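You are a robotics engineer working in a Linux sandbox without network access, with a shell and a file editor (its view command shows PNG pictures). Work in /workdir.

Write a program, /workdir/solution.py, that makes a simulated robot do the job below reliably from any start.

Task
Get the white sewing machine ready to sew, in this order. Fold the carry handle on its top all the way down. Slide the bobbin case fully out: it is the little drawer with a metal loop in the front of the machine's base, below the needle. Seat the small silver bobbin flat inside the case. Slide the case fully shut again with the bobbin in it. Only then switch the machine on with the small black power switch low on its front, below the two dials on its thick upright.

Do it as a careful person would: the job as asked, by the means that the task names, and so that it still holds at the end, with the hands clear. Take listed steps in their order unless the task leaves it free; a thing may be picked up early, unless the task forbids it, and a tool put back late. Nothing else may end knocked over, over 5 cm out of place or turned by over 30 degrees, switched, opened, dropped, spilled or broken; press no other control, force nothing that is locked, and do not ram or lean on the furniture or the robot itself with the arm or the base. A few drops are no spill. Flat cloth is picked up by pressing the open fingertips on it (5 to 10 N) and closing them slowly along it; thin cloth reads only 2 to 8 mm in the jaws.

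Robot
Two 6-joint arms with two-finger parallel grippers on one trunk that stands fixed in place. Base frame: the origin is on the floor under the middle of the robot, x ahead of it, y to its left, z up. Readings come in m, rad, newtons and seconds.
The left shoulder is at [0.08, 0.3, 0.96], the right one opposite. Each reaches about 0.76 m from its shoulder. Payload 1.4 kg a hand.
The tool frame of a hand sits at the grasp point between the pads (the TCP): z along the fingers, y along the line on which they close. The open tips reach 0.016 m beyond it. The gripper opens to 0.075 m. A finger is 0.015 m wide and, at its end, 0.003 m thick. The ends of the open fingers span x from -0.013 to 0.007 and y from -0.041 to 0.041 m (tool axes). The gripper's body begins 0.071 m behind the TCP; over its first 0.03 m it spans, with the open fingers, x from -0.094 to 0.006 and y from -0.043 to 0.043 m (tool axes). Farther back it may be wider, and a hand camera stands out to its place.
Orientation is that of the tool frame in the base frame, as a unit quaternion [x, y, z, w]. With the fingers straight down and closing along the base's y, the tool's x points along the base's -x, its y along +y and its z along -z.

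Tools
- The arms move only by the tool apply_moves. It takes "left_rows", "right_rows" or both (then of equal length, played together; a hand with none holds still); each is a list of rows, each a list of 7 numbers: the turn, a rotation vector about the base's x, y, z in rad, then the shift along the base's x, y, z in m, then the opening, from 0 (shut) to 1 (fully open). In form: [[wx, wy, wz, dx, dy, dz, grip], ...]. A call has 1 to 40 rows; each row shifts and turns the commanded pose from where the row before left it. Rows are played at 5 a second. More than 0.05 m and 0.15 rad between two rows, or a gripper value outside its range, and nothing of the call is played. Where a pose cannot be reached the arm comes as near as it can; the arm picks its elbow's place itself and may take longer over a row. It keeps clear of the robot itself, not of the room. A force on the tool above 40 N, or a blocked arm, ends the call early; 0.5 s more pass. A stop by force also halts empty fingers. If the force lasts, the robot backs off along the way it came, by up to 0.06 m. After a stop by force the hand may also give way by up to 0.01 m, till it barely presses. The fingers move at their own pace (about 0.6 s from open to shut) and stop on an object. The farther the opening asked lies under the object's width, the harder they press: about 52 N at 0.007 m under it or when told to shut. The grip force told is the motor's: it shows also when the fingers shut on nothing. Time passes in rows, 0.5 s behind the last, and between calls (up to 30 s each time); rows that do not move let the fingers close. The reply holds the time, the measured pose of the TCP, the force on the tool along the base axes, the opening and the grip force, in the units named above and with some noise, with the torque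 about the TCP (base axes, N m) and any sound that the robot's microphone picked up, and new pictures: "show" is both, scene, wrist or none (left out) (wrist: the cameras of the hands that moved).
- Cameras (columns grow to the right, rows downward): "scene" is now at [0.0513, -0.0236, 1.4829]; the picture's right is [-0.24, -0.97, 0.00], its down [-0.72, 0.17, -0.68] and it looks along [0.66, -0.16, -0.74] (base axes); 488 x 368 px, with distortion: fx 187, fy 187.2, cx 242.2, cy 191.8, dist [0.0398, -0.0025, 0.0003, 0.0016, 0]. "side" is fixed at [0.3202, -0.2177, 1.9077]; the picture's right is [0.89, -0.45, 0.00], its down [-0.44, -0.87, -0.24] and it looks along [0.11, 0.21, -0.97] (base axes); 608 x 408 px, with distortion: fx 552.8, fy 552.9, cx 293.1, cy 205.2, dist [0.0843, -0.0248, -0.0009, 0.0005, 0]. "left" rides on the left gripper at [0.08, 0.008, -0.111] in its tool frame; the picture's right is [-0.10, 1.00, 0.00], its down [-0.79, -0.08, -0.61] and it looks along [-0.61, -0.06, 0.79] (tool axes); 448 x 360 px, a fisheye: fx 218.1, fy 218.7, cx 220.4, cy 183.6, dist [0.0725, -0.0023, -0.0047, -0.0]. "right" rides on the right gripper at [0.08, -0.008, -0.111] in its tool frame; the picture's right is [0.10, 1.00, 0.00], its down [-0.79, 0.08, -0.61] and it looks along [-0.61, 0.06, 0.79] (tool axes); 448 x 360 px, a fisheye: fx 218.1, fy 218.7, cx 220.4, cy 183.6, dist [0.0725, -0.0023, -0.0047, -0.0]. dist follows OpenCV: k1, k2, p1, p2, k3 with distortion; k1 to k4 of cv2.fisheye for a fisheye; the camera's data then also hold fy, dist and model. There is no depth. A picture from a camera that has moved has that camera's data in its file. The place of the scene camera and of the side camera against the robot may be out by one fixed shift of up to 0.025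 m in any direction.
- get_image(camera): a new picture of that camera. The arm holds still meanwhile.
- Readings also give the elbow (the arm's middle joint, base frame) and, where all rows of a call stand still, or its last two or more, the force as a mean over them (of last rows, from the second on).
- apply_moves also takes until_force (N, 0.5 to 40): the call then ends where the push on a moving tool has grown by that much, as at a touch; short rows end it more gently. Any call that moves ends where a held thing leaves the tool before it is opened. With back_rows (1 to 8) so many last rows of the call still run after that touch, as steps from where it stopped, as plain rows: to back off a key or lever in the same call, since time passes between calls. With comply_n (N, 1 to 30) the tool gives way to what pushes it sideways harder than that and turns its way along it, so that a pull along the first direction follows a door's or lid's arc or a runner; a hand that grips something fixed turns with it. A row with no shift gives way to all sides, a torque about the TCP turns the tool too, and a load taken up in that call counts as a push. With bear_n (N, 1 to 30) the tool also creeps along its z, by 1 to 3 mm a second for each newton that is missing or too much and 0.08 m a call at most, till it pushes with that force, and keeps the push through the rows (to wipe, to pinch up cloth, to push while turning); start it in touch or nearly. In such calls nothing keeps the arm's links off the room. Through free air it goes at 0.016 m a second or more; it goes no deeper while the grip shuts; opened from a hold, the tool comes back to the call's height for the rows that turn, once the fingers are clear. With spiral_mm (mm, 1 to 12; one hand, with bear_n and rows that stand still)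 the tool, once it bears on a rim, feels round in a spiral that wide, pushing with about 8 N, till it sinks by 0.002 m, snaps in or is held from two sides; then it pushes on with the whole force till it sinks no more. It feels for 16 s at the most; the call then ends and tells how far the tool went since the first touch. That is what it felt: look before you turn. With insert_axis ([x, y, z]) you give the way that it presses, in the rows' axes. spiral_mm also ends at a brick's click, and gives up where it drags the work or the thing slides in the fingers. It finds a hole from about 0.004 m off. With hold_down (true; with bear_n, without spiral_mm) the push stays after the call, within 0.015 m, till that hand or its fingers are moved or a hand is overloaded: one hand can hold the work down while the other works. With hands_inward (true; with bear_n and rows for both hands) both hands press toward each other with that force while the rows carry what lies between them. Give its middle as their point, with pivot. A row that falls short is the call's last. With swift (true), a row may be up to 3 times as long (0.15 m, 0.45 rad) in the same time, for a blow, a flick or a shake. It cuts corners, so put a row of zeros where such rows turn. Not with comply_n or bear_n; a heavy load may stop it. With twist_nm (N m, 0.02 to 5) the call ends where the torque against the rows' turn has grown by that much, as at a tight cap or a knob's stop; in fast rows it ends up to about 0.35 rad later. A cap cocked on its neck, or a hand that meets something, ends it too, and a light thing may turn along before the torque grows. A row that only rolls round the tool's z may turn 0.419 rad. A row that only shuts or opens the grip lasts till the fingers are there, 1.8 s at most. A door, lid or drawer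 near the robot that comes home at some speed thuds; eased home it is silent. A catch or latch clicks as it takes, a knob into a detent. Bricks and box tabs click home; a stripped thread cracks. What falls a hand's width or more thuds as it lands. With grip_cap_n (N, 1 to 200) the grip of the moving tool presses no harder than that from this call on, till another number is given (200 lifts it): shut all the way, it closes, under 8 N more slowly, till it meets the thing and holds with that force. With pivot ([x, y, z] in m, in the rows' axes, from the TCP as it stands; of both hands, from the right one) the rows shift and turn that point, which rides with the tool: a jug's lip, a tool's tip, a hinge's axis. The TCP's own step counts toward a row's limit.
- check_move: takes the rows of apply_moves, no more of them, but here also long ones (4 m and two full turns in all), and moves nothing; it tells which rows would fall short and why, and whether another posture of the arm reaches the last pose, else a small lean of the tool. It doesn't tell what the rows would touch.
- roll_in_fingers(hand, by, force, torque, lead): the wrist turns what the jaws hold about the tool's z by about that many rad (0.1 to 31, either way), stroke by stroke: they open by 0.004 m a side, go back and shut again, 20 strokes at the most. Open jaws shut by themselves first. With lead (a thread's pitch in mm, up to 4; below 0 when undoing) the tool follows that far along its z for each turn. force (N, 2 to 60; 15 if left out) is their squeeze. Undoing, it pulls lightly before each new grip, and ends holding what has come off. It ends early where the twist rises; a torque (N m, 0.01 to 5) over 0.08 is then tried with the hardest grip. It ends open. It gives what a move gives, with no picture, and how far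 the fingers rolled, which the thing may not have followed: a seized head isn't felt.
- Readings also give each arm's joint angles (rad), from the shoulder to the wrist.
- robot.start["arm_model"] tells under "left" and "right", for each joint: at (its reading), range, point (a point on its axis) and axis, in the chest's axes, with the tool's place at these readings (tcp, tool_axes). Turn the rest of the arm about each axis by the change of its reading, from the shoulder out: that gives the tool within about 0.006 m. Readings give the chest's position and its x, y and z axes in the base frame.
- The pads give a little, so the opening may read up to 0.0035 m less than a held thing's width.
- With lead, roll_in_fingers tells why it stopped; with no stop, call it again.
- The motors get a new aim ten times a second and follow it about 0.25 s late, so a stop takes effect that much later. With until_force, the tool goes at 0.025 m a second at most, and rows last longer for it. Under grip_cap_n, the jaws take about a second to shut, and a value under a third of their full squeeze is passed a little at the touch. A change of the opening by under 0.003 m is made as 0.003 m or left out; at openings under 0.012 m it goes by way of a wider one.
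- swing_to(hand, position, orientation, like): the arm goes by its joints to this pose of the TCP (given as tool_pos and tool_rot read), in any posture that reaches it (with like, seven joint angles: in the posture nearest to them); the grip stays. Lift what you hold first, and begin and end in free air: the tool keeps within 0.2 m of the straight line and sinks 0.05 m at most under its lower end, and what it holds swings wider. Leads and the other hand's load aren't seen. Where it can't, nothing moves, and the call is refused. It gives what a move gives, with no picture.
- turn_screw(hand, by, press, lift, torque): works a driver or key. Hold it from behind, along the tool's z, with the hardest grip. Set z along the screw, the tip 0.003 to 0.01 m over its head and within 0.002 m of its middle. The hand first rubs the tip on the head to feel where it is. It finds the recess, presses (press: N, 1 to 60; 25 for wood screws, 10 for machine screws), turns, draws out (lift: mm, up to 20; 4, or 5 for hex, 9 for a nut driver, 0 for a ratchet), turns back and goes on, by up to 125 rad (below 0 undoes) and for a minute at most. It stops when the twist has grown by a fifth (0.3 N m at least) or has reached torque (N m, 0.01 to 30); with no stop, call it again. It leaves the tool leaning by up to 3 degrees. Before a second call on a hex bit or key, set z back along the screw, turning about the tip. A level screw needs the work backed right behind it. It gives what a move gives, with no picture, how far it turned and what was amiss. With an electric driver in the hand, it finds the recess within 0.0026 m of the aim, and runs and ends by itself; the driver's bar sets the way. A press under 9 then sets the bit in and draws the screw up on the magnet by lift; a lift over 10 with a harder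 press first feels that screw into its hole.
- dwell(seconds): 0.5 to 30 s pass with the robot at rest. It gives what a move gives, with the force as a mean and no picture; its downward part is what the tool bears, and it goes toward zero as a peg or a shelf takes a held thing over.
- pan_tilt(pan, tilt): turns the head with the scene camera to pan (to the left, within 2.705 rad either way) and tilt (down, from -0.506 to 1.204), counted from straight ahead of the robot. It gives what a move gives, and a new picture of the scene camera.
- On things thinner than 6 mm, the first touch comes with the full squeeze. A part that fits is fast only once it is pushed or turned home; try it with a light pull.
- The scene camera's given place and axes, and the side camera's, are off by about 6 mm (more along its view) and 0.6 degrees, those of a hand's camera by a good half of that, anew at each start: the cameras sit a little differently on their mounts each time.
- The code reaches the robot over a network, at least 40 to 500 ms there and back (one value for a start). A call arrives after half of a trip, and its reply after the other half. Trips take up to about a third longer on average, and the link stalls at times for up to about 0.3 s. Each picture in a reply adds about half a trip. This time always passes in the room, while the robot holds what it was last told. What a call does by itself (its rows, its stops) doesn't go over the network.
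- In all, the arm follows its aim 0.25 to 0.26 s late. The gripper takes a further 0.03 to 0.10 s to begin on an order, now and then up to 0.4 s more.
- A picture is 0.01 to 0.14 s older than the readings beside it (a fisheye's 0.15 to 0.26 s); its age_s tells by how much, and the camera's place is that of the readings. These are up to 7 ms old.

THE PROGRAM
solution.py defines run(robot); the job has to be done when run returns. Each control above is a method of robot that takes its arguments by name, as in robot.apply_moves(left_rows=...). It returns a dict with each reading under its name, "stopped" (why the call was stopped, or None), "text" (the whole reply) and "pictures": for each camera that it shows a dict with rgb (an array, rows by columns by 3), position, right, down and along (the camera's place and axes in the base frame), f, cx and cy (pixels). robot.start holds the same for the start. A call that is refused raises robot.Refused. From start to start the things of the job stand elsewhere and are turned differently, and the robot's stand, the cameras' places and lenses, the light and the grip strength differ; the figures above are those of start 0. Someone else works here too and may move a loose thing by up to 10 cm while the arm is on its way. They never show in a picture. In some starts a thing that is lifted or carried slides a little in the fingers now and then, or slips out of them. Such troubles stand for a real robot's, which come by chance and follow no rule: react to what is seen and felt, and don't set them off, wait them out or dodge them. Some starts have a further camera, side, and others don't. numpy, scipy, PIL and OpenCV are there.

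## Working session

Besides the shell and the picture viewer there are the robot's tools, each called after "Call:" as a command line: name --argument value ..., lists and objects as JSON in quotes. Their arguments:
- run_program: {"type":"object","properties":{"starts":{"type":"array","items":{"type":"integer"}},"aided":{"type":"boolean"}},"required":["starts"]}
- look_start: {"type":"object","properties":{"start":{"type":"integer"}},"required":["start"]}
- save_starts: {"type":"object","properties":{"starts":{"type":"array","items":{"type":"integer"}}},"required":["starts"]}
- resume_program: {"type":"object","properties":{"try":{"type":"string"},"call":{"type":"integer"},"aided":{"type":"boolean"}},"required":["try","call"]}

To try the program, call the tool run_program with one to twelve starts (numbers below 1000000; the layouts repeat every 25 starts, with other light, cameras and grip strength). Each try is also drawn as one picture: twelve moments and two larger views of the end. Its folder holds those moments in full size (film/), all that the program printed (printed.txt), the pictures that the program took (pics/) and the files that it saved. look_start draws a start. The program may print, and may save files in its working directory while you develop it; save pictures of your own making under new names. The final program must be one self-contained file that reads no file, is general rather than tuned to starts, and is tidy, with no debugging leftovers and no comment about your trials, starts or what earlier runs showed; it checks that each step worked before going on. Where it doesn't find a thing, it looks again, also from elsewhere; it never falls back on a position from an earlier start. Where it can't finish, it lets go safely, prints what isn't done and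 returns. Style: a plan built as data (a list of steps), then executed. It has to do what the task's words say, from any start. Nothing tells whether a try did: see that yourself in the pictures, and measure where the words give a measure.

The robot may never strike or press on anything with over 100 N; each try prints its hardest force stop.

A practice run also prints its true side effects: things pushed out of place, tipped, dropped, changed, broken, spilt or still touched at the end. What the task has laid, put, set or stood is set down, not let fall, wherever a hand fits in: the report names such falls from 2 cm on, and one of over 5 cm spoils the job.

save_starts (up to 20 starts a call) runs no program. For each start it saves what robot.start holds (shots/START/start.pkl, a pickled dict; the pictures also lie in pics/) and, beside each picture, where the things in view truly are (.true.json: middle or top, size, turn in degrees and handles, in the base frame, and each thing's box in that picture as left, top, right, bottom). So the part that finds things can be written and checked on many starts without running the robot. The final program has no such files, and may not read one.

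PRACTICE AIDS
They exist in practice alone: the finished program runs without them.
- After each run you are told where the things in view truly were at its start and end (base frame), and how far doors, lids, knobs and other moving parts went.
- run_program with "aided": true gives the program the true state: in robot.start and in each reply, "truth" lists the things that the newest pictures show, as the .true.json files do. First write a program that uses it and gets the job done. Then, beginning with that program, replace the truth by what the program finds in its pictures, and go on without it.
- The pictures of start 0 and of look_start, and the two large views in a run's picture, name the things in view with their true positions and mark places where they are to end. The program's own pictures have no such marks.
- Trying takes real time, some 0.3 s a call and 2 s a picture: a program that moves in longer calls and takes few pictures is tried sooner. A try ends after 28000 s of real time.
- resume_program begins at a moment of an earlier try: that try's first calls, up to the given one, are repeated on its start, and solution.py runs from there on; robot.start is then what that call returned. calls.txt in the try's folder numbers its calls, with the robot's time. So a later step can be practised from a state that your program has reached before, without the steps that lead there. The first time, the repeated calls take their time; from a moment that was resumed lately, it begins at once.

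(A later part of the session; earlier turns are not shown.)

```bash
cd /workdir && cat src/10_geometry.py src/20_vision.py
```

```text
import itertools
from typing import Callable, NamedTuple

import cv2
import numpy as np
from scipy.optimize import least_squares
from scipy.spatial.transform import Rotation

X, Y, Z = np.eye(3)


# ---------------------------------------------------------------- geometry

def vec(*values):
    return np.array(values, float)


def norm(v):
    return np.linalg.norm(v, axis=-1)


def unit(v):
    return v / np.maximum(np.linalg.norm(v, axis=-1, keepdims=True), 1e-12)


def dot(a, b):
    return np.sum(a * b, axis=-1)


def turn(rotvec):
    return Rotation.from_rotvec(rotvec).as_matrix()


def turn_between(start, end):
    return Rotation.from_matrix(end @ start.T).as_rotvec()


class Pose(NamedTuple):
    rot: np.ndarray
    pos: np.ndarray

    def __matmul__(self, other):
        return Pose(self.rot @ other.rot, self.rot @ other.pos + self.pos)

    def inverse(self):
        return Pose(self.rot.T, -self.rot.T @ self.pos)

    def apply(self, points):
        return points @ self.rot.T + self.pos

    def shifted(self, shift):
        return Pose(self.rot, self.pos + shift)

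    def nudged(self, twist, about):
        """Turned by twist[:3] about a point, then shifted by twist[3:]."""
        rot = turn(twist[:3])
        return Pose(rot @ self.rot, rot @ (self.pos - about) + about + twist[3:])

    def twist_to(self, other):
        return np.r_[turn_between(self.rot, other.rot), other.pos - self.pos]

    def toward(self, other, share):
        return self.nudged(share * self.twist_to(other), self.pos)


def aim(heading, pitch, roll=0.0, lean=0.0):
    """Tool orientation, in degrees: fingers pitched from straight down toward
    the heading, rolled about themselves and leant over about the heading."""
    heading, pitch, roll, lean = np.radians([heading, pitch, roll, lean])
    down = np.diag([-1.0, 1.0, -1.0])
    return turn(heading * Z) @ turn(lean * X) @ turn(-pitch * Y) @ down @ turn(roll * Z)


# ---------------------------------------------------------------- pictures

RED, WARM, BRIGHT, UNTEAL, YELLOW = range(5)


class View:
    """A picture with its lens, its camera's read pose and its colour channels."""

    def __init__(self, picture):
        axes = np.array([picture["right"], picture["down"], picture["along"]]).T
        self.pose = Pose(Rotation.from_matrix(axes).as_matrix(), vec(*picture["position"]))
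        self.focal = vec(picture["f"], picture.get("fy", picture["f"]))
        self.centre = vec(picture["cx"], picture["cy"])
        self.dist = vec(*picture.get("dist", np.zeros(5)))
        self.fisheye = picture.get("model") == "fisheye"
        self.rgb = cv2.GaussianBlur(np.asarray(picture["rgb"], np.float32), (0, 0), 0.7)
        red, green, blue = np.moveaxis(self.rgb, 2, 0)
        grey = self.rgb.mean(2)
        light = cv2.GaussianBlur(grey, (0, 0), 10) + 12
        self.channels = np.stack([red, 0.6 * red - blue, grey, 2 * (red - green), green - 0.8 * blue]) / light
        # redness beyond that of wood, yellowness and lightness, all but free of shadow and glare
        self.shades = np.log(self.rgb + 10) @ np.array([[1, -1.5, 0.5], [0, 1, -1], [0, 1, 0]]).T
        self.free = np.zeros(red.shape, np.uint8)
        self.free[4:-4, 4:-4] = 1
        if self.fisheye:
            rows, cols = np.indices(red.shape)
            self.free[np.hypot(cols - self.centre[0], rows - self.centre[1]) > 1.1 * self.focal[0]] = 0

    def project(self, points):
        """Pixels of points given in the camera's frame."""
        x, y, z = np.moveaxis(points, -1, 0)
        k = self.dist
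        if self.fisheye:
            r = np.hypot(x, y) + 1e-12
            angle = np.minimum(np.arctan2(r, z), 1.6)
            scale = angle * np.polyval([k[3], k[2], k[1], k[0], 1], angle ** 2) / r
            flat = np.stack([x * scale, y * scale], -1)
        else:
            a, b = np.clip([x / np.maximum(z, 1e-3), y / np.maximum(z, 1e-3)], -2, 2)
            r2 = a * a + b * b
            scale = np.polyval([k[4], k[1], k[0], 1], r2)
            flat = np.stack([a * scale + 2 * k[2] * a * b + k[3] * (r2 + 2 * a * a),
                             b * scale + 2 * k[3] * a * b + k[2] * (r2 + 2 * b * b)], -1)
        return flat * self.focal + self.centre

    def rays(self, pixels):
        """Unit directions of pixels in the camera's frame."""
        flat = ((np.asarray(pixels, float) - self.centre) / self.focal).reshape(-1, 1, 2)
        undistort = cv2.fisheye.undistortPoints if self.fisheye else cv2.undistortPoints
        flat = undistort(flat, np.eye(3), self.dist).reshape(-1, 2)
        return unit(np.c_[flat, np.ones(len(flat))])

    def sample(self, channel, pixels):
        """Bilinear samples; channel broadcasts against the pixels."""
        _, height, width = self.channels.shape
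        x = np.clip(pixels[..., 0], 0, width - 1.001)
        y = np.clip(pixels[..., 1], 0, height - 1.001)
        col, row = x.astype(int), y.astype(int)
        x, y = x - col, y - row
        flat, at = self.channels.ravel(), (channel * height + row) * width + col
        return ((flat[at] * (1 - x) + flat[at + 1] * x) * (1 - y)
                + (flat[at + width] * (1 - x) + flat[at + width + 1] * x) * y)

    def shows(self, pixels):
        height, width = self.free.shape
        col = np.clip(np.rint(pixels[..., 0]), 0, width - 1).astype(int)
        row = np.clip(np.rint(pixels[..., 1]), 0, height - 1).astype(int)
        return self.free[row, col] > 0

    def hull(self, points):
        return cv2.convexHull(np.rint(self.project(points)).astype(np.int32))

    def cover(self, points, margin=2):
        """Leave the hull of these camera-frame points out of all fits."""
        hull = self.hull(points)
        cv2.fillConvexPoly(self.free, hull, 0)
        cv2.polylines(self.free, [hull], True, 0, 2 * margin + 1)


# ---------------------------------------------------------------- edge models
# A model is a table of edge samples. Across each, one colour channel rises
# toward "out". A mark lies on a surface with the normal "face"; a contour
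# (face zero) is a rounded corner that shows only where it bounds the solid.

EDGE = np.dtype([("at", float, 3), ("along", float, 3), ("out", float, 3), ("face", float, 3),
                 ("round", float), ("length", float), ("channel", int), ("weight", float)])


def edge(at, along, out, channel, face=0.0, rounding=0.0, weight=1.0):
    table = np.zeros(len(at), EDGE)
    table["at"], table["along"], table["out"], table["face"] = at, unit(along), unit(out), face
    table["length"] = np.linalg.norm(along, axis=-1)
    table["round"], table["channel"], table["weight"] = rounding, channel, weight
    return table


def line(start, end, out, channel, step=0.008, **options):
    count = max(2, round(np.linalg.norm(end - start) / step))
    share = (np.arange(count)[:, None] + 0.5) / count
    return edge(start + share * (end - start), (end - start) / count, out, channel, **options)


def panel(low, high, face, channel, **options):
    """Outline of a dark rectangle that lies on a surface."""
    parts = []
    for along, across in itertools.permutations(np.eye(3)[face == 0]):
        length, width = dot(high - low, along) * along, dot(high - low, across) * across
        parts += [line(start, start + length, out, channel, face=face, **options)
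                  for start, out in ((low, -across), (low + width, across))]
    return np.concatenate(parts)


def spokes(axis, count):
    first = unit(np.cross(axis, X if abs(axis[0]) < 0.9 else Y))
    angles = np.linspace(0, 2 * np.pi, count, endpoint=False)[:, None]
    return np.cos(angles) * first + np.sin(angles) * np.cross(axis, first)


def disc(centre, axis, radius, thickness, channel, count=16):
    """Contour of a short cylinder whose face lies at centre."""
    out = spokes(axis, count)
    along = np.cross(axis, out) * 2 * np.pi * radius / count
    return np.concatenate([edge(centre - depth * axis + radius * out, along, out + side * axis, channel)
                           for depth, side in ((0, 1), (thickness, -1))])


def box(low, high, rounding, channel, **options):
    """Contour of a box with rounded edges."""
    bounds = np.array([low + rounding, high - rounding])
    parts = []
    for axis, first, second in itertools.product(range(3), (0, 1), (0, 1)):
        across = [(axis + 1) % 3, (axis + 2) % 3]
        ends, out = bounds.copy(), np.zeros(3)
        ends[:, across] = bounds[(first, second), across]
        out[across] = 2 * first - 1, 2 * second - 1
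        parts.append(line(*ends, out, channel, rounding=rounding, **options))
    return np.concatenate(parts)


def box_span(origin, directions, solids):
    """Where each ray enters each of the solids; inf where it misses."""
    slope = 1 / np.where(np.abs(directions) < 1e-9, 1e-9, directions)
    cuts = (solids[None] - origin) * slope[:, None, None]
    enter, leave = cuts.min(2).max(2), cuts.max(2).min(2)
    return np.where((enter < leave) & (leave > 0), enter, np.inf)


class Model(NamedTuple):
    edges: np.ndarray
    solids: np.ndarray = np.zeros((0, 2, 3))


class Fit(NamedTuple):
    camera: Pose
    support: float
    share: float
    spread: np.ndarray


def visible_edges(view, model, camera):
    """The samples that show from this camera pose: table, points, pixels, normals."""
    edges = model.edges
    sight = unit(edges["at"] - camera.pos)
    side = unit(np.cross(edges["along"], sight))
    side *= np.sign(dot(side, edges["out"]))[:, None]
    is_mark = edges["face"].any(1)
    keep = np.where(is_mark, dot(edges["face"], sight) < -0.12, dot(side, edges["out"]) > 0.705)
    edges, side, is_mark = edges[keep], side[keep], is_mark[keep]
    points = edges["at"] + edges["round"][:, None] * side
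    to_camera = camera.inverse()
    pixels = view.project(to_camera.apply(points))
    keep = view.shows(pixels)
    if len(model.solids):
        way = points + 0.001 * side - camera.pos
        entry = box_span(camera.pos, way, model.solids).min(1)
        keep &= np.where(is_mark | (edges["channel"] != WARM), entry > 0.995, np.isinf(entry))
    edges, points, pixels, side = edges[keep], points[keep], pixels[keep], side[keep]
    tangent = (view.project(to_camera.apply(points + 1e-4 * edges["along"])) - pixels) / 1e-4
    edges["weight"] *= np.minimum(np.linalg.norm(tangent, axis=1) * edges["length"] / 4, 1.5)
    normal = unit(tangent)[:, ::-1] * (1, -1)
    outward = view.project(to_camera.apply(points + 1e-4 * side)) - pixels
    return edges, points, pixels, normal * np.sign(dot(normal, outward))[:, None]


def match_edges(view, edges, pixels, normal, reach):
    """Offset along each normal to the nearby edge, and how clear that edge is."""
    step = 0.5 if reach < 5 else 1.0
    half = round(1 / step)
    offsets = np.arange(-reach - 1, reach + 1 + step / 2, step)
    across = pixels[:, None] + offsets[:, None] * normal[:, None]
    tangent = (normal[:, ::-1] * (1, -1))[:, None]
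    channel = edges["channel"][:, None]
    profile = sum(view.sample(channel, across + s * tangent) for s in (-1.0, 1.0)) / 2
    rise = profile[:, 2 * half:] - profile[:, :-2 * half]
    free = view.shows(across)
    before, here, after = rise[:, :-2], rise[:, 1:-1], rise[:, 2:]
    offsets = offsets[half + 1:-half - 1]
    peak = (here >= before) & (here > after) & (free[:, 2 * half:] & free[:, :-2 * half])[:, 1:-1]
    clear = np.clip((here - 0.03) / 0.12, 0, 1) * peak
    best = np.argmax(clear * (1 + here) * np.exp(-(offsets / reach) ** 2), 1)
    pick = np.arange(len(edges)), best
    bend = np.minimum(before[pick] - 2 * here[pick] + after[pick], -1e-6)
    fraction = np.clip((before[pick] - after[pick]) / (2 * bend), -0.5, 0.5)
    return offsets[best] + step * fraction, clear[pick]


def agreement(view, model, camera):
    """How much of the model lies on edges of the picture: support and share."""
    edges, _, pixels, normal = visible_edges(view, model, camera)
    if not len(edges):
        return 0.0, 0.0
    offset, clear = match_edges(view, edges, pixels, normal, 3)
    support = np.sum(edges["weight"] * clear * np.exp(-(offset / 1.5) ** 2))
    return support, support / edges["weight"].sum()


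def fit_camera(view, model, guess, leeway, about, reaches=(12, 8, 6, 4, 3, 3, 2.5), start=None):
    """The camera pose in the model's frame that lays the model on the picture.

    leeway holds how far the guess may be off: turns about the point `about`
    (rad) and shifts (m), along the model's axes."""
    leeway = np.asarray(leeway, float)
    twist = np.zeros(6) if start is None else np.array(start, float)
    for reach in reaches:
        camera = guess.nudged(twist, about)
        edges, points, pixels, normal = visible_edges(view, model, camera)
        if len(edges) < 6:
            return Fit(guess, 0.0, 0.0, np.diag(leeway ** 2))
        offset, clear = match_edges(view, edges, pixels, normal, reach)
        slopes = np.stack([
            dot(view.project(guess.nudged(twist + d, about).inverse().apply(points)) - pixels, normal)
            for d in 1e-5 * np.eye(6)], 1) / 1e-5
        change = np.zeros(6)
        for scale in (0.6 * reach, 0.35 * reach, 0.25 * reach):
            miss = offset - slopes @ change
            weight = edges["weight"] * clear / (1 + (miss / scale) ** 2) / max(scale, 1) ** 2
            normal_matrix = slopes.T @ (weight[:, None] * slopes) + np.diag(leeway ** -2)
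            change = np.linalg.solve(normal_matrix, slopes.T @ (weight * offset) - twist / leeway ** 2)
        twist += change
    agree = edges["weight"] * clear * np.exp(-(miss / 1.2) ** 2)
    return Fit(guess.nudged(twist, about), agree.sum(), agree.sum() / edges["weight"].sum(),
               np.linalg.inv(normal_matrix))


def spread_starts(turns, shifts):
    """Twists from which to start a fit: none, and both ways along each axis."""
    steps = np.diag([turns] * 3 + [shifts] * 3)
    steps = steps[steps.any(1)]
    return np.concatenate([np.zeros((1, 6)), steps, -steps])


def best_fit(fits):
    return max(fits, key=lambda fit: fit.support)


def peaks(score, count, radius):
    """The highest places of a map, no two within the radius: (score, column, row)."""
    score, found = np.array(score, np.float32), []
    for _ in range(count):
        _, best, _, place = cv2.minMaxLoc(score)
        found.append((best, *place))
        cv2.circle(score, place, radius, -1e9, -1)
    return found
```

```bash
cd /workdir && cat src/25_things.py src/27_find.py
```

```text
# ---------------------------------------------------------------- the things
# Shapes of the machine in its own frame: the origin is on the table under its
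# middle, x runs from the needle toward the upright, y to its back, z up.

BODY = [(vec(-0.200, -0.085, 0.001), vec(0.200, 0.085, 0.070), 0.004),   # base
        (vec(0.070, -0.065, 0.066), vec(0.2005, 0.065, 0.280), 0.019),   # upright
        (vec(-0.185, -0.050, 0.195), vec(0.090, 0.050, 0.291), 0.019),   # arm
        (vec(-0.185, -0.050, 0.150), vec(-0.090, 0.050, 0.215), 0.013)]  # head
BODY_SOLIDS = np.array([[low + 0.3 * r, high - 0.3 * r] for low, high, r in BODY])
DIALS = [(vec(0.135, -0.0832, 0.150), 0.0113), (vec(0.135, -0.0832, 0.225), 0.0171),
         (vec(-0.060, -0.0685, 0.250), 0.0102)]
START_KEY = vec(-0.150, -0.0548, 0.185)
STRIPE = (0.0117, 0.0170)
PANELS = [(vec(-0.1700, -0.0405, 0.070), vec(-0.1000, 0.0310, 0.070), Z),      # needle plate
          (vec(-0.1622, -0.0850, 0.028), vec(-0.1078, -0.0850, 0.0584), -Y),   # opening of the case
          (vec(0.1475, -0.0655, 0.089), vec(0.1721, -0.0655, 0.1001), -Y)]     # plate of the switch

CASE_X = -0.135
CASE_TRAVEL = 0.052
CASE_FRONT = (vec(CASE_X - 0.0225, -0.0897, 0.0293), vec(CASE_X + 0.0225, -0.0861, 0.054))
LOOP = vec(CASE_X, -0.1096, 0.043)
SEAT = vec(CASE_X, -0.109, 0.033)   # middle of the case's floor, with the case out

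HANDLE_PIVOT, HANDLE_REACH, HANDLE_TUBE = vec(0, 0.0095, 0.294), 0.041, 0.005
HANDLE_DOWN = np.radians(85)

KNOB = (vec(0.150, -0.078, 0.0895), vec(0.161, -0.0655, 0.1005))   # the switch, when off
SWITCH_TRAVEL = 0.010

KEEP_OUT = np.array([(low, high) for low, high, _ in BODY] + [
    (vec(0.115, -0.086, 0.135), vec(0.155, -0.06, 0.245)),     # dials
    (vec(-0.072, -0.070, 0.238), vec(-0.048, -0.05, 0.262)),   # tension dial
    (vec(-0.162, -0.057, 0.173), vec(-0.104, -0.05, 0.197)),   # keys
    (vec(-0.165, -0.030, 0.070), vec(-0.105, 0.045, 0.150)),   # needle and presser foot
    (vec(-0.158, -0.166, 0.028), vec(-0.112, -0.08, 0.055)),   # bobbin case, in or out
    (vec(-0.062, -0.040, 0.290), vec(0.130, 0.055, 0.350))])   # handle and spool

BOBBIN_RADIUS, BOBBIN_HEIGHT = 0.01025, 0.012
BOBBIN_FLANGE, BOBBIN_THREAD, BOBBIN_HOLE = 0.0012, 0.008, 0.0028

FULL_OPENING = 0.075


def body_edges():
    parts = [box(low, high, rounding, WARM, step=0.008, weight=0.5) for low, high, rounding in BODY]
    for z, out in zip(STRIPE, (-Z, Z)):
        parts.append(line(vec(-0.192, -0.085, z), vec(0.192, -0.085, z), out, RED, 0.006, face=-Y))
        parts.append(line(vec(-0.200, -0.078, z), vec(-0.200, 0.078, z), out, RED, 0.006, face=-X))
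    parts += [disc(centre, -Y, radius, 0.005, BRIGHT) for centre, radius in DIALS]
    parts += [panel(low, high, face, BRIGHT, step=0.004) for low, high, face in PANELS]
    parts.append(disc(START_KEY, -Y, 0.0113, 0.003, RED))
    return np.concatenate(parts)


def case_edges(out):
    return box(*(corner - out * Y for corner in CASE_FRONT), 0.0, UNTEAL, step=0.003)


def handle_bar(angle):
    return HANDLE_PIVOT + HANDLE_REACH * vec(0, -np.sin(angle), np.cos(angle))


def handle_edges(angle):
    bar, half = handle_bar(angle), vec(0.05, HANDLE_TUBE, HANDLE_TUBE)
    edges = np.concatenate([box(bar - half, bar + half, 0.98 * HANDLE_TUBE, channel, step=0.005)
                            for channel in (RED, WARM)])
    return edges[np.abs(edges["along"][:, 0]) > 0.5]


def knob_edges(slid):
    return box(*(corner + slid * X for corner in KNOB), 0.0, BRIGHT, step=0.002)


BODY_EDGES = body_edges()


def machine_model(case_out=None):
    """The machine, with its bobbin case where that is known."""
    if case_out is None:
        return Model(BODY_EDGES, BODY_SOLIDS)
    return Model(np.concatenate([BODY_EDGES, case_edges(case_out)]), BODY_SOLIDS)


# A finger as its camera sees it, in the tool frame: (x, z) of the pad's far
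# edge and (thickness, z) of the flank that faces the camera.
PAD_EDGE = [(0.004, 0.0154), (-0.003, 0.0155), (-0.0063, 0.0143), (-0.011, 0.0088),
            (-0.0182, 0.0006), (-0.0256, -0.0112)]
FLANK = [(0.0028, 0.012), (0.0046, 0.002), (0.0065, -0.009), (0.0077, -0.0135),
         (0.0135, -0.027), (0.0197, -0.042)]
FINGER_HULLS = [
    [(0.006, 0, 0.016), (-0.006, 0, 0.016), (0.006, 0.003, 0.016), (0.006, 0.008, -0.014),
     (0.006, 0, -0.014), (-0.028, 0, -0.014), (-0.028, 0.008, -0.014)],
    [(0.006, 0.008, -0.014), (0.006, 0, -0.014), (-0.028, 0, -0.014), (0.008, 0.025, -0.055),
     (0.008, 0, -0.055), (-0.07, 0, -0.075), (0.008, 0.022, -0.075), (0.008, 0, -0.075)]]
PALM = np.array(list(itertools.product((0.008, -0.09), (-0.045, 0, 0.045), (-0.068, -0.12, -0.2))))


def finger_model(opening):
    parts = []
    for side in (-1, 1):
        pad = [vec(x, side * opening / 2, z) for x, z in PAD_EDGE]
        flank = [vec(0.006, side * (opening / 2 + thickness), z) for thickness, z in FLANK]
        for corners, out in ((pad, -side * Y), (flank, side * Y)):
            parts += [line(a, b, out, RED, 0.003, face=X) for a, b in zip(corners, corners[1:])]
        tip = [vec(0.005, side * (opening / 2 + y), 0.0159) for y in (0.0008, 0.0022)]
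        parts.append(line(*tip, Z, RED, face=X, weight=6))
    return Model(np.concatenate(parts))


def hand_hulls(opening):
    """Convex pieces of the gripper in the tool frame."""
    return [PALM] + [(np.array(hull) + opening / 2 * Y) * (1, side, 1)
                     for hull in FINGER_HULLS for side in (-1, 1)]

def block(low, high, step=0.015):
    axes = [np.linspace(a, b, 2 + int((b - a) / step)) for a, b in zip(low, high)]
    return np.stack(np.meshgrid(*axes), -1).reshape(-1, 3)


def hand_points(opening):
    """Points all over the gripper, with its carriages, motor and camera."""
    half = opening / 2
    fingers = [block((x, -half - thickness, z), (0.006, half + thickness, z))
               for x, thickness, z in ((-0.005, 0.003, 0.016), (-0.018, 0.005, 0.0), (-0.03, 0.009, -0.017),
                                       (-0.045, 0.016, -0.034))]
    return np.concatenate(fingers + [block((-0.094, -half - 0.043, -0.075), (0.006, half + 0.043, -0.05)),
                                     block((-0.1, -0.043, -0.115), (0.006, 0.043, -0.09)),
                                     block((-0.075, -0.031, -0.2), (-0.013, 0.031, -0.13)),
                                     block((0.06, -0.028, -0.145), (0.115, 0.028, -0.1))])


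def clearance(pose, opening):
    """How far the gripper stays from the machine."""
    points = pose.apply(hand_points(opening))[:, None]
    gaps = np.maximum(np.maximum(KEEP_OUT[:, 0] - points, points - KEEP_OUT[:, 1]), 0)
    return np.sqrt(dot(gaps, gaps).min())


# ---------------------------------------------------------------- finding things

WORKSPACE = np.array(list(itertools.product((0.35, 0.85), (-0.35, 0.35), (0.8, 1.05))))


def machine_guesses(view):
    """Rough upright poses at which the machine's outline fits round something white."""
    warm = cv2.GaussianBlur(view.channels[WARM], (0, 0), 2)
    white = cv2.GaussianBlur(view.rgb.min(2) - 0.5 * view.rgb.max(2), (0, 0), 9)
    outline = Model(BODY_EDGES[BODY_EDGES["channel"] == WARM][::4], BODY_SOLIDS)
    shifts = np.stack(np.meshgrid(*[np.arange(-32, 33, 4)] * 2), -1).reshape(-1, 1, 2)
    middle, guesses = vec(0, 0, 0.15), []
    within_reach = np.zeros(white.shape, np.uint8)
    cv2.fillConvexPoly(within_reach, view.hull(view.pose.inverse().apply(WORKSPACE)), 1)

    def standing(pixel, distance, yaw):
        return Pose(turn(yaw * Z), view.pose.apply(distance * view.rays(pixel)[0]) - middle)

    def warmth(pixels):
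        col, row = np.moveaxis(np.rint(pixels).astype(int), -1, 0)
        return warm[np.clip(row, 0, warm.shape[0] - 1), np.clip(col, 0, warm.shape[1] - 1)]

    for (_, *seed), distance, yaw in itertools.product(
            peaks(white * within_reach, 7, 35), (0.62, 0.71, 0.81, 0.93), np.radians(np.arange(-180, 1, 15))):
        camera = standing(seed, distance, yaw).inverse() @ view.pose
        edges, _, pixels, normal = visible_edges(view, outline, camera)
        if len(edges) > 20:
            rise = warmth(pixels + shifts + 3 * normal) - warmth(pixels + shifts - 3 * normal)
            scores = np.clip(rise, -0.2, 0.2) @ edges["weight"] / np.sqrt(edges["weight"].sum())
            guesses.append((scores.max(), standing(seed + shifts[scores.argmax(), 0], distance, yaw)))
    return [pose for _, pose in sorted(guesses, key=lambda guess: -guess[0])[:14]]


def find_machine(view):
    """The machine's pose in the base frame, or None if the picture doesn't show it."""
    leeway = vec(0.01, 0.01, 0.2, 0.04, 0.04, 0.04)
    fits = [fit_camera(view, machine_model(), guess.inverse() @ view.pose, leeway, vec(0, 0, 0.15),
                       reaches=(8, 8, 6, 6, 4, 4, 3, 3, 2.5)) for guess in machine_guesses(view)]
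    fit = max(fits, key=lambda fit: fit.support * fit.share, default=None)
    if fit is None or fit.share < 0.45 or fit.support < 20:
        return None
    rot, pos = view.pose @ fit.camera.inverse()
    return Pose(turn(np.arctan2(rot[1, 0], rot[0, 0]) * Z), pos)


def read_part(sight, edges, positions):
    """The position of a moving part that the picture bears out best, or None."""
    support = np.array([agreement(sight.view, Model(edges(position), BODY_SOLIDS), sight.camera)[0]
                        for position in positions])
    best = support.argmax()
    rival = support[np.abs(np.arange(len(positions)) - best) > 6].max()
    return positions[best] if support[best] > max(4, 1.3 * rival) else None


def bobbin_spots(view, camera, cell=0.002):
    """Places on the table with a small grey thing on bare wood, the clearest first."""
    low = vec(-0.75, -0.4, BOBBIN_HEIGHT / 2)
    points = low + cell * np.stack(np.meshgrid(np.arange(500), np.arange(400), 0), -1)[:, :, 0]
    local = camera.inverse().apply(points)
    pixels = view.project(local).astype(np.float32)
    steep = camera.pos[2] > 0.3 * np.linalg.norm(local, axis=2)
    seen = view.shows(pixels) & steep & (local[..., 2] > 0.02)
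    seen[seen] = np.isinf(box_span(camera.pos, points[seen] - camera.pos, BODY_SOLIDS).min(1))
    rgb = cv2.remap(view.rgb, pixels[..., 0], pixels[..., 1], cv2.INTER_LINEAR) + 6
    yellow = cv2.GaussianBlur(np.log(rgb[..., 1] / rgb[..., 2]), (0, 0), 0.004 / cell)
    around = np.where(seen, yellow, np.inf)
    ring = np.sort([np.roll(around, step, (0, 1))
                    for step in np.rint(spokes(Z, 16)[:, :2] * 0.026 / cell).astype(int)], axis=0)
    score = np.where(seen & np.isfinite(ring[11]), ring[1] - yellow, 0)
    return [(clear, points[row, col] * (1, 1, 0)) for clear, col, row in peaks(score, 4, round(0.03 / cell))
            if clear > 0.0]


class Bobbin(NamedTuple):
    middle: np.ndarray
    axis: np.ndarray
    likeness: float = 0.0


def bobbin_layers(origin, rays, bobbin, softness):
    """How far each ray is covered by the near flange, its hole, the thread and the far flange."""
    start = origin - bobbin.middle
    axis = bobbin.axis * np.copysign(1, start @ bobbin.axis)
    height, climb = start @ axis, rays @ axis + 1e-9
    start, rays = start - height * axis, rays - climb[..., None] * axis
    nearest = -(rays @ start) / (dot(rays, rays) + 1e-12)

    def cover(low, high, radius):
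        distance = np.clip(nearest, *np.sort([(low - height) / climb, (high - height) / climb], axis=0))
        return np.clip((radius - norm(start + distance[..., None] * rays)) / softness + 0.5, 0, 1)

    top, inner = BOBBIN_HEIGHT / 2, BOBBIN_HEIGHT / 2 - BOBBIN_FLANGE
    near, hole = cover(inner, top, BOBBIN_RADIUS), cover(top, top, BOBBIN_HOLE)
    thread = cover(-inner, inner, BOBBIN_THREAD) * (1 - near)
    far = cover(-top, -inner, BOBBIN_RADIUS) * (1 - near - thread)
    return np.stack([near - hole, hole, thread, far], -1)


def fit_bobbin(sight, guess, shift_leeway, tilt_leeway):
    """The pose near the guess at which a drawn bobbin explains the picture best.

    Its likeness, from 0 to 1, tells how much of the red there its thread accounts for."""
    view, camera = sight.view, sight.camera
    local = camera.inverse().apply(guess.middle)
    pixel_size = norm(local) / view.focal[0]
    reach = int(0.018 / pixel_size)
    offsets = np.stack(np.meshgrid(*[np.arange(-reach, reach + 1)] * 2), -1)
    pixels = np.rint(view.project(local)).astype(int) + offsets
    used = view.shows(pixels) & (norm(offsets) <= reach)
    if used.mean() < 0.3:
        return guess._replace(likeness=0.0)
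    rays = (view.rays(pixels) @ camera.rot.T).reshape(*used.shape, 3)
    shades = view.shades[pixels[used][:, 1], pixels[used][:, 0]]
    backdrop = np.c_[np.ones(used.sum()), offsets[used] / reach]
    tilts = spokes(guess.axis, 4)[:2] * tilt_leeway

    def posed(change):
        return Bobbin(guess.middle + change[:3] * shift_leeway, unit(guess.axis + change[3:] @ tilts))

    def explain(change):
        layers = cv2.GaussianBlur(bobbin_layers(camera.pos, rays, posed(change), pixel_size), (0, 0), 1.1)
        basis = np.c_[layers[used], backdrop]
        colours = np.linalg.solve(basis.T @ basis + 1e-3 * np.eye(7), basis.T @ shades)
        return shades - basis @ colours, colours

    def misfit(change, scale):
        return np.r_[(explain(change)[0] / scale).ravel(), change]

    change = np.zeros(5)
    for _ in range(2):
        scale = 5 * (explain(change)[0].std(0) + 0.01)
        change = least_squares(misfit, change, args=(scale,), diff_step=None, max_nfev=12).x
    left, colours = explain(change)
    likeness = 1 - left[:, 0].var() / shades[:, 0].var() if colours[2, 0] > 0.2 else 0.0
    return posed(change)._replace(likeness=likeness)
```

```bash
cd /workdir && cat src/30_hand.py
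```

```text
# ---------------------------------------------------------------- the robot

JOINT_STIFFNESS = vec(80, 80, 80, 10, 10, 10)         # N m per rad
JOINT_FRICTION = vec(0.35, 1.0, 0.6, 0.1, 0.1, 0.06)  # N m
DETOURS = [vec(0, 0, 0)] + [size * way for size in (0.025, 0.05, 0.08, 0.12) for way in (-Y, -X, Z, -X - Y)]


class Failed(Exception):
    """A step could not be done."""


class Sight(NamedTuple):
    view: View
    camera: Pose
    placed: bool


class Hand:
    """One arm. Poses are those of the TCP in the machine's frame, as its camera
    has shown them to be; the readings only carry them from look to look."""

    def __init__(self, cell, name):
        self.cell, self.robot, self.name = cell, cell.robot, name
        self.grip = min(self.opening() / FULL_OPENING, 1.0)
        self.mount = self.reading().inverse() @ View(self.robot.start["pictures"][name]).pose
        self.command = None
        self.forget()

    def forget(self):
        self.turn_error, self.shift_error, self.last_placed = np.eye(3), np.zeros(3), None

    def reads(self, what):
        return self.cell.state[f"{self.name}_{what}"]

    def reading(self):
        return Pose(Rotation.from_quat(self.reads("tool_rot")).as_matrix(), vec(*self.reads("tool_pos")))

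    def opening(self):
        return self.reads("width")

    def true_pose(self, reading):
        read = self.cell.machine.inverse() @ reading
        return Pose(self.turn_error @ read.rot, read.pos + self.shift_error)

    def read_pose(self, pose):
        return self.cell.machine @ Pose(self.turn_error.T @ pose.rot, pose.pos - self.shift_error)

    def pose(self):
        return self.true_pose(self.reading())

    def aimed(self):
        return self.true_pose(self.command)

    def joints(self):
        """Axis and a point of each joint, and the TCP, in the chest's axes."""
        model = self.robot.start["arm_model"][self.name]
        link, joints = Pose(np.eye(3), np.zeros(3)), []
        for at, point, axis, angle in zip(model["at"], np.array(model["point"]), np.array(model["axis"]),
                                          self.reads("joint angles")):
            if axis.any():
                joints.append((link.rot @ axis, link.apply(point)))
                link = link @ Pose(np.eye(3), np.zeros(3)).nudged(np.r_[axis * (angle - at), 0, 0, 0], point)
        return *np.swapaxes(joints, 0, 1), link.apply(vec(*model["tcp"]))

    def chest(self):
        state = self.cell.state
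        return self.cell.machine.inverse() @ Pose(np.array(state["chest axes"]).T, vec(*state["chest position"]))

    def heading_to(self, point):
        """The heading in degrees from the shoulder to a point."""
        x, y, _ = point - self.chest().apply(self.joints()[1][0])
        return np.degrees(np.arctan2(y, x))

    def jacobian(self):
        """The TCP's turn and shift for a turn of each joint."""
        axes, points, tcp = self.joints()
        rot = self.chest().rot
        return np.vstack([rot @ axes.T, rot @ np.cross(axes, tcp - points).T])

    def force(self):
        """What the fingers push with, from how far the soft joints trail their command."""
        jacobian = self.jacobian()
        lag = np.linalg.lstsq(jacobian, self.pose().twist_to(self.aimed()), rcond=0.01)[0]
        return np.linalg.lstsq(jacobian[3:].T / JOINT_FRICTION[:, None],
                               JOINT_STIFFNESS * lag / JOINT_FRICTION, rcond=None)[0]

    # -- moving

    def anchor(self):
        """Makes the place where the arm stands its command."""
        self.command = self.reading()
        self.cell.state = self.robot.swing_to(hand=self.name, position=self.reads("tool_pos"),
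                                              orientation=self.reads("tool_rot"), like=self.reads("joint angles"))

    def steps(self, poses):
        stops = [self.command, *map(self.read_pose, poses)]
        return [start.twist_to(end) for start, end in zip(stops, stops[1:])]

    def listed(self, rows):
        return {self.name + "_rows": [[*map(float, row), self.grip] for row in rows]}

    def can_reach(self, *poses):
        reply = self.robot.check_move(**self.listed(self.steps(poses)))
        return not any("would fall short" in key for key in reply)

    def play(self, rows, **options):
        for first in range(0, len(rows), 40):
            part = rows[first:first + 40]
            self.cell.state = state = self.robot.apply_moves(**self.listed(part), **options)
            if state["stopped"] or any("out of reach" in key for key in state):
                self.anchor()
                raise Failed(f"the {self.name} hand was stopped: {state['stopped'] or 'out of reach'}")
            for row in part:
                self.command = self.command.nudged(row, self.command.pos)

    def move(self, *poses, speed=0.15):
        rows = []
        for step in self.steps(poses):
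            count = int(max(1, np.ceil(norm(step[3:]) * 5 / speed), np.ceil(norm(step[:3]) / 0.12)))
            rows += [step / count] * count
        self.play(rows)

    def route(self, target):
        """Poses that lead to the target clear of the machine and the robot, or None."""
        start, opening = self.pose(), self.opening()
        margin = min(0.025, clearance(start, opening), clearance(target, opening)) - 0.002
        for detour in DETOURS:
            stops = [start, *(start.toward(target, share).shifted(detour) for share in (0.25, 0.75)), target]
            if all(clearance(a.toward(b, share), opening) > margin
                   for a, b in zip(stops, stops[1:]) for share in np.linspace(1, 0, 6, endpoint=False)):
                if self.can_reach(*stops[1:]):
                    return stops[1:]
        return None

    def travel(self, *targets):
        """Goes through free air to the first of the targets that it can get to."""
        for target in targets:
            route = self.route(target)
            if route:
                self.move(*route)
                return target
        raise Failed(f"the {self.name} hand has no clear way")

    def guide(self, target, tolerance=0.0015, limit=7.0):
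        """Leads the soft joints along a straight line, by what they still fall
        short of it, till the hand is there or presses on something."""
        back = self.pose().pos - target.pos
        count = int(np.ceil(norm(back) / 0.01))
        for left in [*np.linspace(1, 0, count + 1)[1:], 0, 0, 0]:
            miss = self.pose().twist_to(target.shifted(left * back))
            arrived = not left and norm(miss[3:]) < tolerance and norm(miss[:3]) < 0.03
            if arrived or dot(self.force(), unit(miss[3:])) > limit:
                return
            self.move(self.aimed().nudged(miss, self.aimed().pos), speed=0.05)

    def press(self, pose, force, speed=0.05):
        """Commands what makes the hand push with this force where it is at this pose."""
        jacobian = self.jacobian()
        lead = jacobian @ (jacobian[3:].T @ force / JOINT_STIFFNESS)
        self.move(pose.nudged(lead, pose.pos), speed=speed)

    def set_opening(self, width, force=200):
        self.grip = float(np.clip(width / FULL_OPENING, 0, 1))
        self.play([np.zeros(6)] * 2, grip_cap_n=force)

    # -- looking

    def picture(self):
        return View(self.robot.get_image(camera=self.name)["pictures"][self.name])

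    def fit_mount(self):
        """Finds how the camera sits on the hand, from the open fingers' outline."""
        view, model = self.picture(), finger_model(self.opening())
        fit = best_fit(fit_camera(view, model, self.mount, [0.004] * 3 + [0.003] * 3, self.mount.pos, start=start)
                       for start in spread_starts(0, 0.004))
        if fit.share > 0.6:
            self.mount = fit.camera
        return fit.share > 0.6

    def leeway(self):
        """How far the pose may have drifted since the last look: turn and shift."""
        if self.last_placed is None:
            return 0.05, 0.018
        angle, distance = norm(self.last_placed.twist_to(self.reading()).reshape(2, 3))
        return min(0.018 + 0.02 * angle + 0.08 * distance, 0.05), min(0.004 + 0.02 * distance, 0.009)

    def glance(self):
        """Takes a picture and corrects the hand's pose by the machine, if that shows in it."""
        view = self.picture()
        for hull in hand_hulls(self.opening()):
            view.cover(self.mount.inverse().apply(hull))
        tool, model, leeway = self.pose(), machine_model(self.cell.case_out), self.leeway()
        fit = best_fit(fit_camera(view, model, tool @ self.mount, np.repeat(leeway, 3), tool.pos, start=start)
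                       for start in spread_starts(*leeway))
        placed = fit.share > 0.48 and fit.support > 30
        if placed:
            seen, read = fit.camera @ self.mount.inverse(), self.cell.machine.inverse() @ self.reading()
            self.turn_error, self.shift_error = seen.rot @ read.rot.T, seen.pos - read.pos
            self.last_placed = self.reading()
        return Sight(view, self.pose() @ self.mount, placed)

    def look(self):
        for _ in range(2):
            sight = self.glance()
            if sight.placed:
                return sight
        raise Failed(f"the {self.name} camera does not see the machine where it should be")


class Cell:
    """The robot and what it knows of its work."""

    def __init__(self, robot):
        self.robot, self.state = robot, robot.start
        self.machine = None    # its pose in the base frame
        self.case_out = None   # how far the bobbin case was last seen to be out
        self.bobbin = None     # its middle as last seen, in the machine's frame
        self.left, self.right = Hand(self, "left"), Hand(self, "right")
```

```bash
cd /workdir && cat src/40_steps.py src/50_plan.py; cat dev/mk.sh dev/dbg.py dev/x7.py dev/pl.sh
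```

```text
# ---------------------------------------------------------------- the steps

POSTS = {"left": Pose(aim(0, 15, lean=5), vec(-0.26, -0.14, 0.14)),
         "right": Pose(aim(85, 38), vec(0.03, -0.28, 0.14))}
WAYS_OUT = {"left": 0.04 * Z, "right": vec(0, -0.04, 0.02)}
LOOP_OPENING, PICK_OPENING, RELEASE_OPENING = 0.02, 0.045, 0.027
HOLD = vec(0.0015, 0, 0.0095)     # where the pads take the bobbin, in the tool frame
TIP = vec(0.006, 0, 0.016)        # corner of the fingertips, in the tool frame
GENTLE_STEP, MOST_FORCE = 1.0, 16.0


def tool_at(rot, tool_point, place):
    return Pose(rot, place - rot @ tool_point)


def go_to_post(hand):
    post = POSTS[hand.name]
    hand.travel(post, post.shifted(0.04 * Z), post.shifted(0.03 * X - 0.03 * Y))


def back_off(hand):
    """Stops pressing and lifts the fingers clear of what they were at."""
    here = hand.pose()
    hand.move(here, speed=0.05)
    hand.move(here.shifted(WAYS_OUT[hand.name]), speed=0.06)


# -- taking bearings

def find_bearings(cell):
    pan, tilt = cell.robot.start["head pan, tilt"]
    cell.machine = None
    for turn_by, tilt_by in ((0, 0), (0.2, -0.1), (-0.3, 0.1), (0.5, 0.1)):
        reply = cell.robot.pan_tilt(pan=pan + turn_by, tilt=tilt + tilt_by)
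        cell.machine = find_machine(View(reply["pictures"]["scene"]))
        if cell.machine:
            break
    else:
        raise Failed("the sewing machine is not in sight")
    left, right = cell.left, cell.right
    for hand in (left, right):
        hand.forget()
        hand.anchor()
    left.fit_mount()
    go_to_post(right)
    right.fit_mount()
    right.look()
    cell.machine = cell.machine.shifted(-cell.machine.rot @ right.shift_error)
    right.shift_error = np.zeros(3)


# -- the carry handle

def facing_handle(hand, distance, height):
    bar = handle_bar(0)
    heading = hand.heading_to(bar)
    return Pose(aim(heading, 72), bar + turn(np.radians(heading) * Z) @ vec(-distance, 0, height))


def fold_handle(cell):
    """Lays the shut fingers on the bar and draws it forward and down to its stop."""
    hand = cell.right
    hand.set_opening(0)
    hand.travel(facing_handle(hand, 0.21, -0.03))
    hand.look()
    rot = hand.travel(facing_handle(hand, 0.16, 0.0)).rot
    hand.glance()

    def on_bar(angle):
        return tool_at(rot, vec(0.006, 0, -0.004), handle_bar(angle) + HANDLE_TUBE * Z)

    above = on_bar(0).shifted(0.014 * Z)
    hand.move(facing_handle(hand, 0.1, 0.03), above)
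    hand.guide(above, tolerance=0.003)
    for angle in np.linspace(0, HANDLE_DOWN, 9):
        hand.press(on_bar(angle), -2.8 * Z - 1.2 * np.cos(angle) * Y)
    hand.press(on_bar(HANDLE_DOWN), -4 * Z)
    back_off(hand)


def handle_is_down(cell):
    hand, angles = cell.right, np.arccos(np.linspace(1, 0, 41))
    for distance, height in ((0.21, -0.03), (0.17, -0.005), (0.24, 0.0)):
        hand.travel(facing_handle(hand, distance, height))
        angle = read_part(hand.look(), handle_edges, angles)
        if angle is not None:
            go_to_post(hand)
            return angle > HANDLE_DOWN - np.radians(6)
    raise Failed("the carry handle cannot be made out")


# -- the bobbin case

def read_case(cell):
    out = read_part(cell.left.look(), case_edges, np.arange(-0.003, CASE_TRAVEL + 0.0035, 0.0005))
    if out is None:
        raise Failed("the bobbin case cannot be made out")
    cell.case_out = float(np.clip(out, 0, CASE_TRAVEL))
    return cell.case_out


def loop_pose(out):
    return tool_at(aim(0, 30, lean=15), 0.005 * Z, LOOP - out * Y)


def near_case(cell):
    hand = cell.left
    if norm(hand.pose().pos - LOOP) > 0.13:
        go_to_post(hand)
        hand.look()
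    hand.travel(loop_pose(0.02).shifted(vec(-0.03, -0.01, 0.055)))


def slide_case(cell, goal):
    """Takes the case by its loop and slides it with the least force that moves it."""
    hand = cell.left
    hand.set_opening(LOOP_OPENING)
    near_case(cell)
    grasp = loop_pose(read_case(cell))
    above = grasp.shifted(vec(0, -0.007, 0.026))
    hand.move(above)
    hand.look()
    hand.guide(above, tolerance=0.002)
    out = read_case(cell)
    hand.guide(loop_pose(out))
    hand.set_opening(0)
    held, way = hand.pose().shifted(out * Y), -Y if goal else Y
    force, stalls = 2.0, 0
    cell.case_out = None
    while stalls < 1:
        if hand.opening() < 0.002 or force > MOST_FORCE:
            raise Failed("the bobbin case does not follow the fingers")
        here = held.shifted((hand.pose().pos - held.pos) * Y)
        hand.press(here, force * way, speed=0.05 if abs(goal - out) > 0.012 else 0.008)
        before, out = out, read_case(cell)
        cell.case_out = None
        if abs(out - before) < 0.003:
            force += GENTLE_STEP
            stalls += abs(goal - out) < 0.0012 and abs(out - before) < 0.0006
    hand.move(held.shifted(-goal * Y), speed=0.05)
    hand.set_opening(LOOP_OPENING)
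    back_off(hand)


def open_case(cell):
    slide_case(cell, CASE_TRAVEL)


def shut_case(cell):
    slide_case(cell, 0.0)


def case_is_out(cell):
    return read_case(cell) > CASE_TRAVEL - 0.0012


def case_is_shut(cell):
    return read_case(cell) < 0.0012


# -- the bobbin

def grasps(hand, bobbin):
    """Grasps of a flat bobbin that keep clear of the machine, the handiest first."""
    radial = hand.heading_to(bobbin)
    choices = sorted(itertools.product(range(-75, 76, 15), (25, 15, 5, 35, 45)),
                     key=lambda choice: abs(choice[0]) + 2.5 * abs(choice[1] - 24))
    for heading, pitch in choices:
        grasp = tool_at(aim(radial + heading, pitch), HOLD, bobbin + 0.0015 * Z)
        if all(clearance(grasp.shifted(height * Z), PICK_OPENING) > 0.01 for height in (0, 0.03, 0.06, 0.1)):
            yield grasp


def choose_grasp(hand, bobbin):
    for grasp in grasps(hand, bobbin):
        toward_robot = 0.012 * unit((hand.chest().pos - bobbin) * (1, 1, 0))
        if hand.can_reach(grasp.shifted(0.1 * Z), grasp, grasp.shifted(toward_robot - 0.012 * Z)):
            return grasp
    raise Failed("the bobbin lies out of reach")


def pick_bobbin(cell):
    hand = cell.left
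    go_to_post(hand)
    hand.set_opening(PICK_OPENING)
    hand.look()
    cell.bobbin = see_bobbin(cell)
    grasp = choose_grasp(hand, cell.bobbin)
    hand.travel(grasp.shifted(0.1 * Z))
    for height in (0.05, 0.022):
        hand.glance()
        cell.bobbin = see_bobbin(cell)
        grasp = tool_at(grasp.rot, HOLD, cell.bobbin + 0.0015 * Z)
        hand.move(grasp.shifted(height * Z))
        hand.guide(grasp.shifted(height * Z), tolerance=0.003)
    hand.glance()
    cell.bobbin = see_bobbin(cell)
    hand.guide(tool_at(grasp.rot, HOLD, cell.bobbin + 0.0015 * Z))
    hand.glance()
    hand.set_opening(0, force=20)
    held = hand.pose().inverse().apply(cell.bobbin) * (1, 0, 1)
    hand.glance()
    hand.move(hand.pose().shifted(0.05 * Z), speed=0.06)
    hand.glance()
    if not 0.016 < hand.opening() < 0.023:
        raise Failed("the fingers missed the bobbin")
    return held


def seat_bobbin(cell):
    hand, held = cell.left, pick_bobbin(cell)
    seated = tool_at(aim(0, 25, lean=10), held, SEAT + (BOBBIN_HEIGHT / 2 + 0.0015) * Z)
    hand.travel(seated.shifted(vec(-0.05, -0.02, 0.045)))
    hand.look()
    above = seated.shifted(vec(0, -0.004, 0.03))
    hand.move(above)
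    hand.look()
    hand.guide(above, tolerance=0.002)
    hand.look()
    hand.guide(seated.shifted(0.012 * Z))
    hand.look()
    hand.guide(seated)
    hand.glance()
    hand.set_opening(RELEASE_OPENING)
    hand.glance()
    hand.guide(above, tolerance=0.005)


def bobbin_is_seated(cell):
    cell.left.look()
    near_case(cell)
    cell.left.look()
    return True


# -- the power switch

def read_switch(cell):
    hand = cell.right
    hand.travel(Pose(aim(65, 55, -85), vec(0.125, -0.135, 0.13)))
    slid = read_part(hand.look(), knob_edges, np.arange(-0.002, SWITCH_TRAVEL + 0.0025, 0.0005))
    return slid


def switch_on(cell):
    hand = cell.right
    hand.set_opening(0)
    read_switch(cell)
    low, high = KNOB
    beside = tool_at(aim(80, 80, -90), TIP, vec(low[0] - 0.007, high[1] - 0.005, (low[2] + high[2]) / 2))
    ready = beside.shifted(-0.02 * Y)
    hand.travel(ready.shifted(-0.02 * Y))
    hand.look()
    hand.guide(ready, tolerance=0.002)
    hand.look()
    hand.guide(beside)
    force, stalls = 2.0, 0
    while stalls < 2:
        if force > MOST_FORCE:
            raise Failed("the power switch does not give")
        before = hand.pose().apply(TIP)[0]
        hand.press(beside.shifted((hand.pose().pos - beside.pos) * X), force * X)
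        hand.glance()
        tip = hand.pose().apply(TIP)[0]
        if tip - before < 0.002:
            force += GENTLE_STEP
            stalls += tip > low[0] + 0.75 * SWITCH_TRAVEL
    hand.move(beside.shifted(0.008 * X), speed=0.05)
    hand.move(ready.shifted(-0.02 * Y), speed=0.06)


def switch_is_on(cell):
    read_switch(cell)
    return True


def clear_hands(cell):
    for hand in (cell.left, cell.right):
        go_to_post(hand)


# ---------------------------------------------------------------- the plan

class Step(NamedTuple):
    goal: str
    act: Callable
    check: Callable = lambda cell: True
    tries: int = 1


PLAN = [
    Step("find the sewing machine", find_bearings),
    Step("fold the carry handle down", fold_handle, handle_is_down),
    Step("slide the bobbin case out", open_case, case_is_out),
    Step("seat the bobbin in the case", seat_bobbin, bobbin_is_seated),
    Step("slide the bobbin case shut", shut_case, case_is_shut),
    Step("take the left hand away", lambda cell: go_to_post(cell.left)),
    Step("switch the machine on", switch_on, switch_is_on),
    Step("take the hands away", clear_hands),
]


def carry_out(cell, step):
    for _ in range(step.tries):
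        try:
            step.act(cell)
            if step.check(cell):
                return True
            print(f"The check after '{step.goal}' failed.")
        except (Failed, cell.robot.Refused) as trouble:
            print(f"Trouble with '{step.goal}': {trouble}")
    return False


def run(robot):
    cell = Cell(robot)
    for index, step in enumerate(PLAN):
        if not carry_out(cell, step):
            print("Not done: " + "; ".join(step.goal for step in PLAN[index:]) + ".")
            return
    print("The sewing machine is ready to sew.")
#!/bin/bash
cd /workdir; cat src/[1-8]*.py dev/dbg.py dev/$1.py > solution.py; python3 -m py_compile solution.py

import pickle, time, traceback
np.set_printoptions(precision=4,suppress=True,linewidth=200)
LOG=[]; SIGHTS=[]; CELL=[]
class Rec:
    def __init__(s,r): s.r=r; s.start=r.start; s.Refused=r.Refused; LOG.append(('start',r.start))
    def __getattr__(s,n):
        f=getattr(s.r,n)
        def g(**k):
            r=f(**k); LOG.append(((n,k),r))
            if r.get('heard'): print('      HEARD',r['heard'])
            if r.get('stopped'): print('      STOPPED',r['stopped'])
            for key in r:
                if 'out of reach' in key or ('fall short' in key): print('      ',n,key,str(r[key])[:130])
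            return r
        return g
def truth(name=None):
    for _,r in LOG[::-1]:
        T={t['name']:t for t in r.get('truth') or []}
        if name in T: return T[name]
def now(n):
    t=truth(n); return t and t['now']
def true_frame():
    m=truth('sewing machine'); return Pose(turn(np.radians(m['yaw'])*Z),vec(*m['centre'][:2],0.77))
def true_bobbin(): return true_frame().inverse().apply(vec(*truth('bobbin')['centre']))
def facts():
    if not truth('sewing machine'): return ''
    m=truth('sewing machine')
    return f"| H{now('sewing machine carry handle')} C{now('bobbin case')} P{now('sewing machine power')} B{(true_bobbin()*1000).round()}{truth('bobbin')['tilt']} M{m['centre'][:2]}{m['yaw']}"
def mm(v): return (np.asarray(v)*1000).round(1)
def show(h,tag,target=None):
    p=h.pose(); s=f"{len(LOG):3d} {tag:9s}{h.name[0]} at{mm(p.pos)}"
    if target is not None: s+=f" miss{mm(p.pos-target.pos)}{np.degrees(turn_between(target.rot,p.rot)).round(1)}"
    print(' '.join(f"{s} F{h.force().round(1)} w{h.opening()} {facts()}".split()))
def wrap(name,after):
    f=getattr(Hand,name)
    def g(h,*a,**k):
        r=f(h,*a,**k); after(h,a,k,r); return r
    setattr(Hand,name,g)
wrap('guide',lambda h,a,k,r: show(h,'guide',a[0]))
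wrap('travel',lambda h,a,k,r: show(h,'travel',r))
wrap('press',lambda h,a,k,r: show(h,f'press{norm(a[1]):.1f}',a[0]))
wrap('set_opening',lambda h,a,k,r: show(h,'open'))
_best=best_fit; LAST=[None]
def best_fit(fits):
    LAST[0]=_best(fits); return LAST[0]
wrap('fit_mount',lambda h,a,k,r: print('   mount',h.name,round(LAST[0].share,2)))
_glance=Hand.glance
def glance(h):
    p=h.pose(); s=_glance(h); q=h.pose(); f=LAST[0]
    SIGHTS.append(dict(k=len(LOG),hand=h.name,camera=tuple(s.camera),tool=tuple(q),mount=tuple(h.mount),w=h.opening(),placed=s.placed,share=f.share,support=f.support,case=h.cell.case_out))
    print(' '.join(f"{len(LOG):3d} look {f.share:.2f} {f.support:.0f} d{mm(q.pos-p.pos)}{np.degrees(turn_between(p.rot,q.rot)).round(1)} now{mm(q.pos)} {'' if s.placed else 'UNPLACED'}".split())); return s
Hand.glance=glance
_read=read_part
def read_part(sight,edges,positions):
    r=_read(sight,edges,positions); print('   read',edges.__name__,None if r is None else round(float(np.degrees(r) if 'handle' in edges.__name__ else r*1000),1)); return r
_carry=carry_out
def carry_out(cell,step):
    print('==',step.goal,cell.state['time_s']); return _carry(cell,step)
_run=run
def run(robot):
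    t=time.time()
    try: _run(Rec(robot))
    except Exception: traceback.print_exc(file=__import__('sys').stdout)
    finally:
        pickle.dump(LOG,open('log.pkl','wb')); pickle.dump(SIGHTS,open('sights.pkl','wb')); print('real',round(time.time()-t),facts()); print('\n'*3+'.'*2600)
def see_bobbin(cell):
    return true_bobbin()
#!/bin/bash
# compact log view: pl.sh run from to
sed -E 's/\[ /[/g; s/ \]/]/g; s/\.([] ])/\1/g; s/-0([] ])/0\1/g' /workdir/runs/$1*/printed.txt | grep -v '^\.\.\.' | cut -c1-${W:-165}
```

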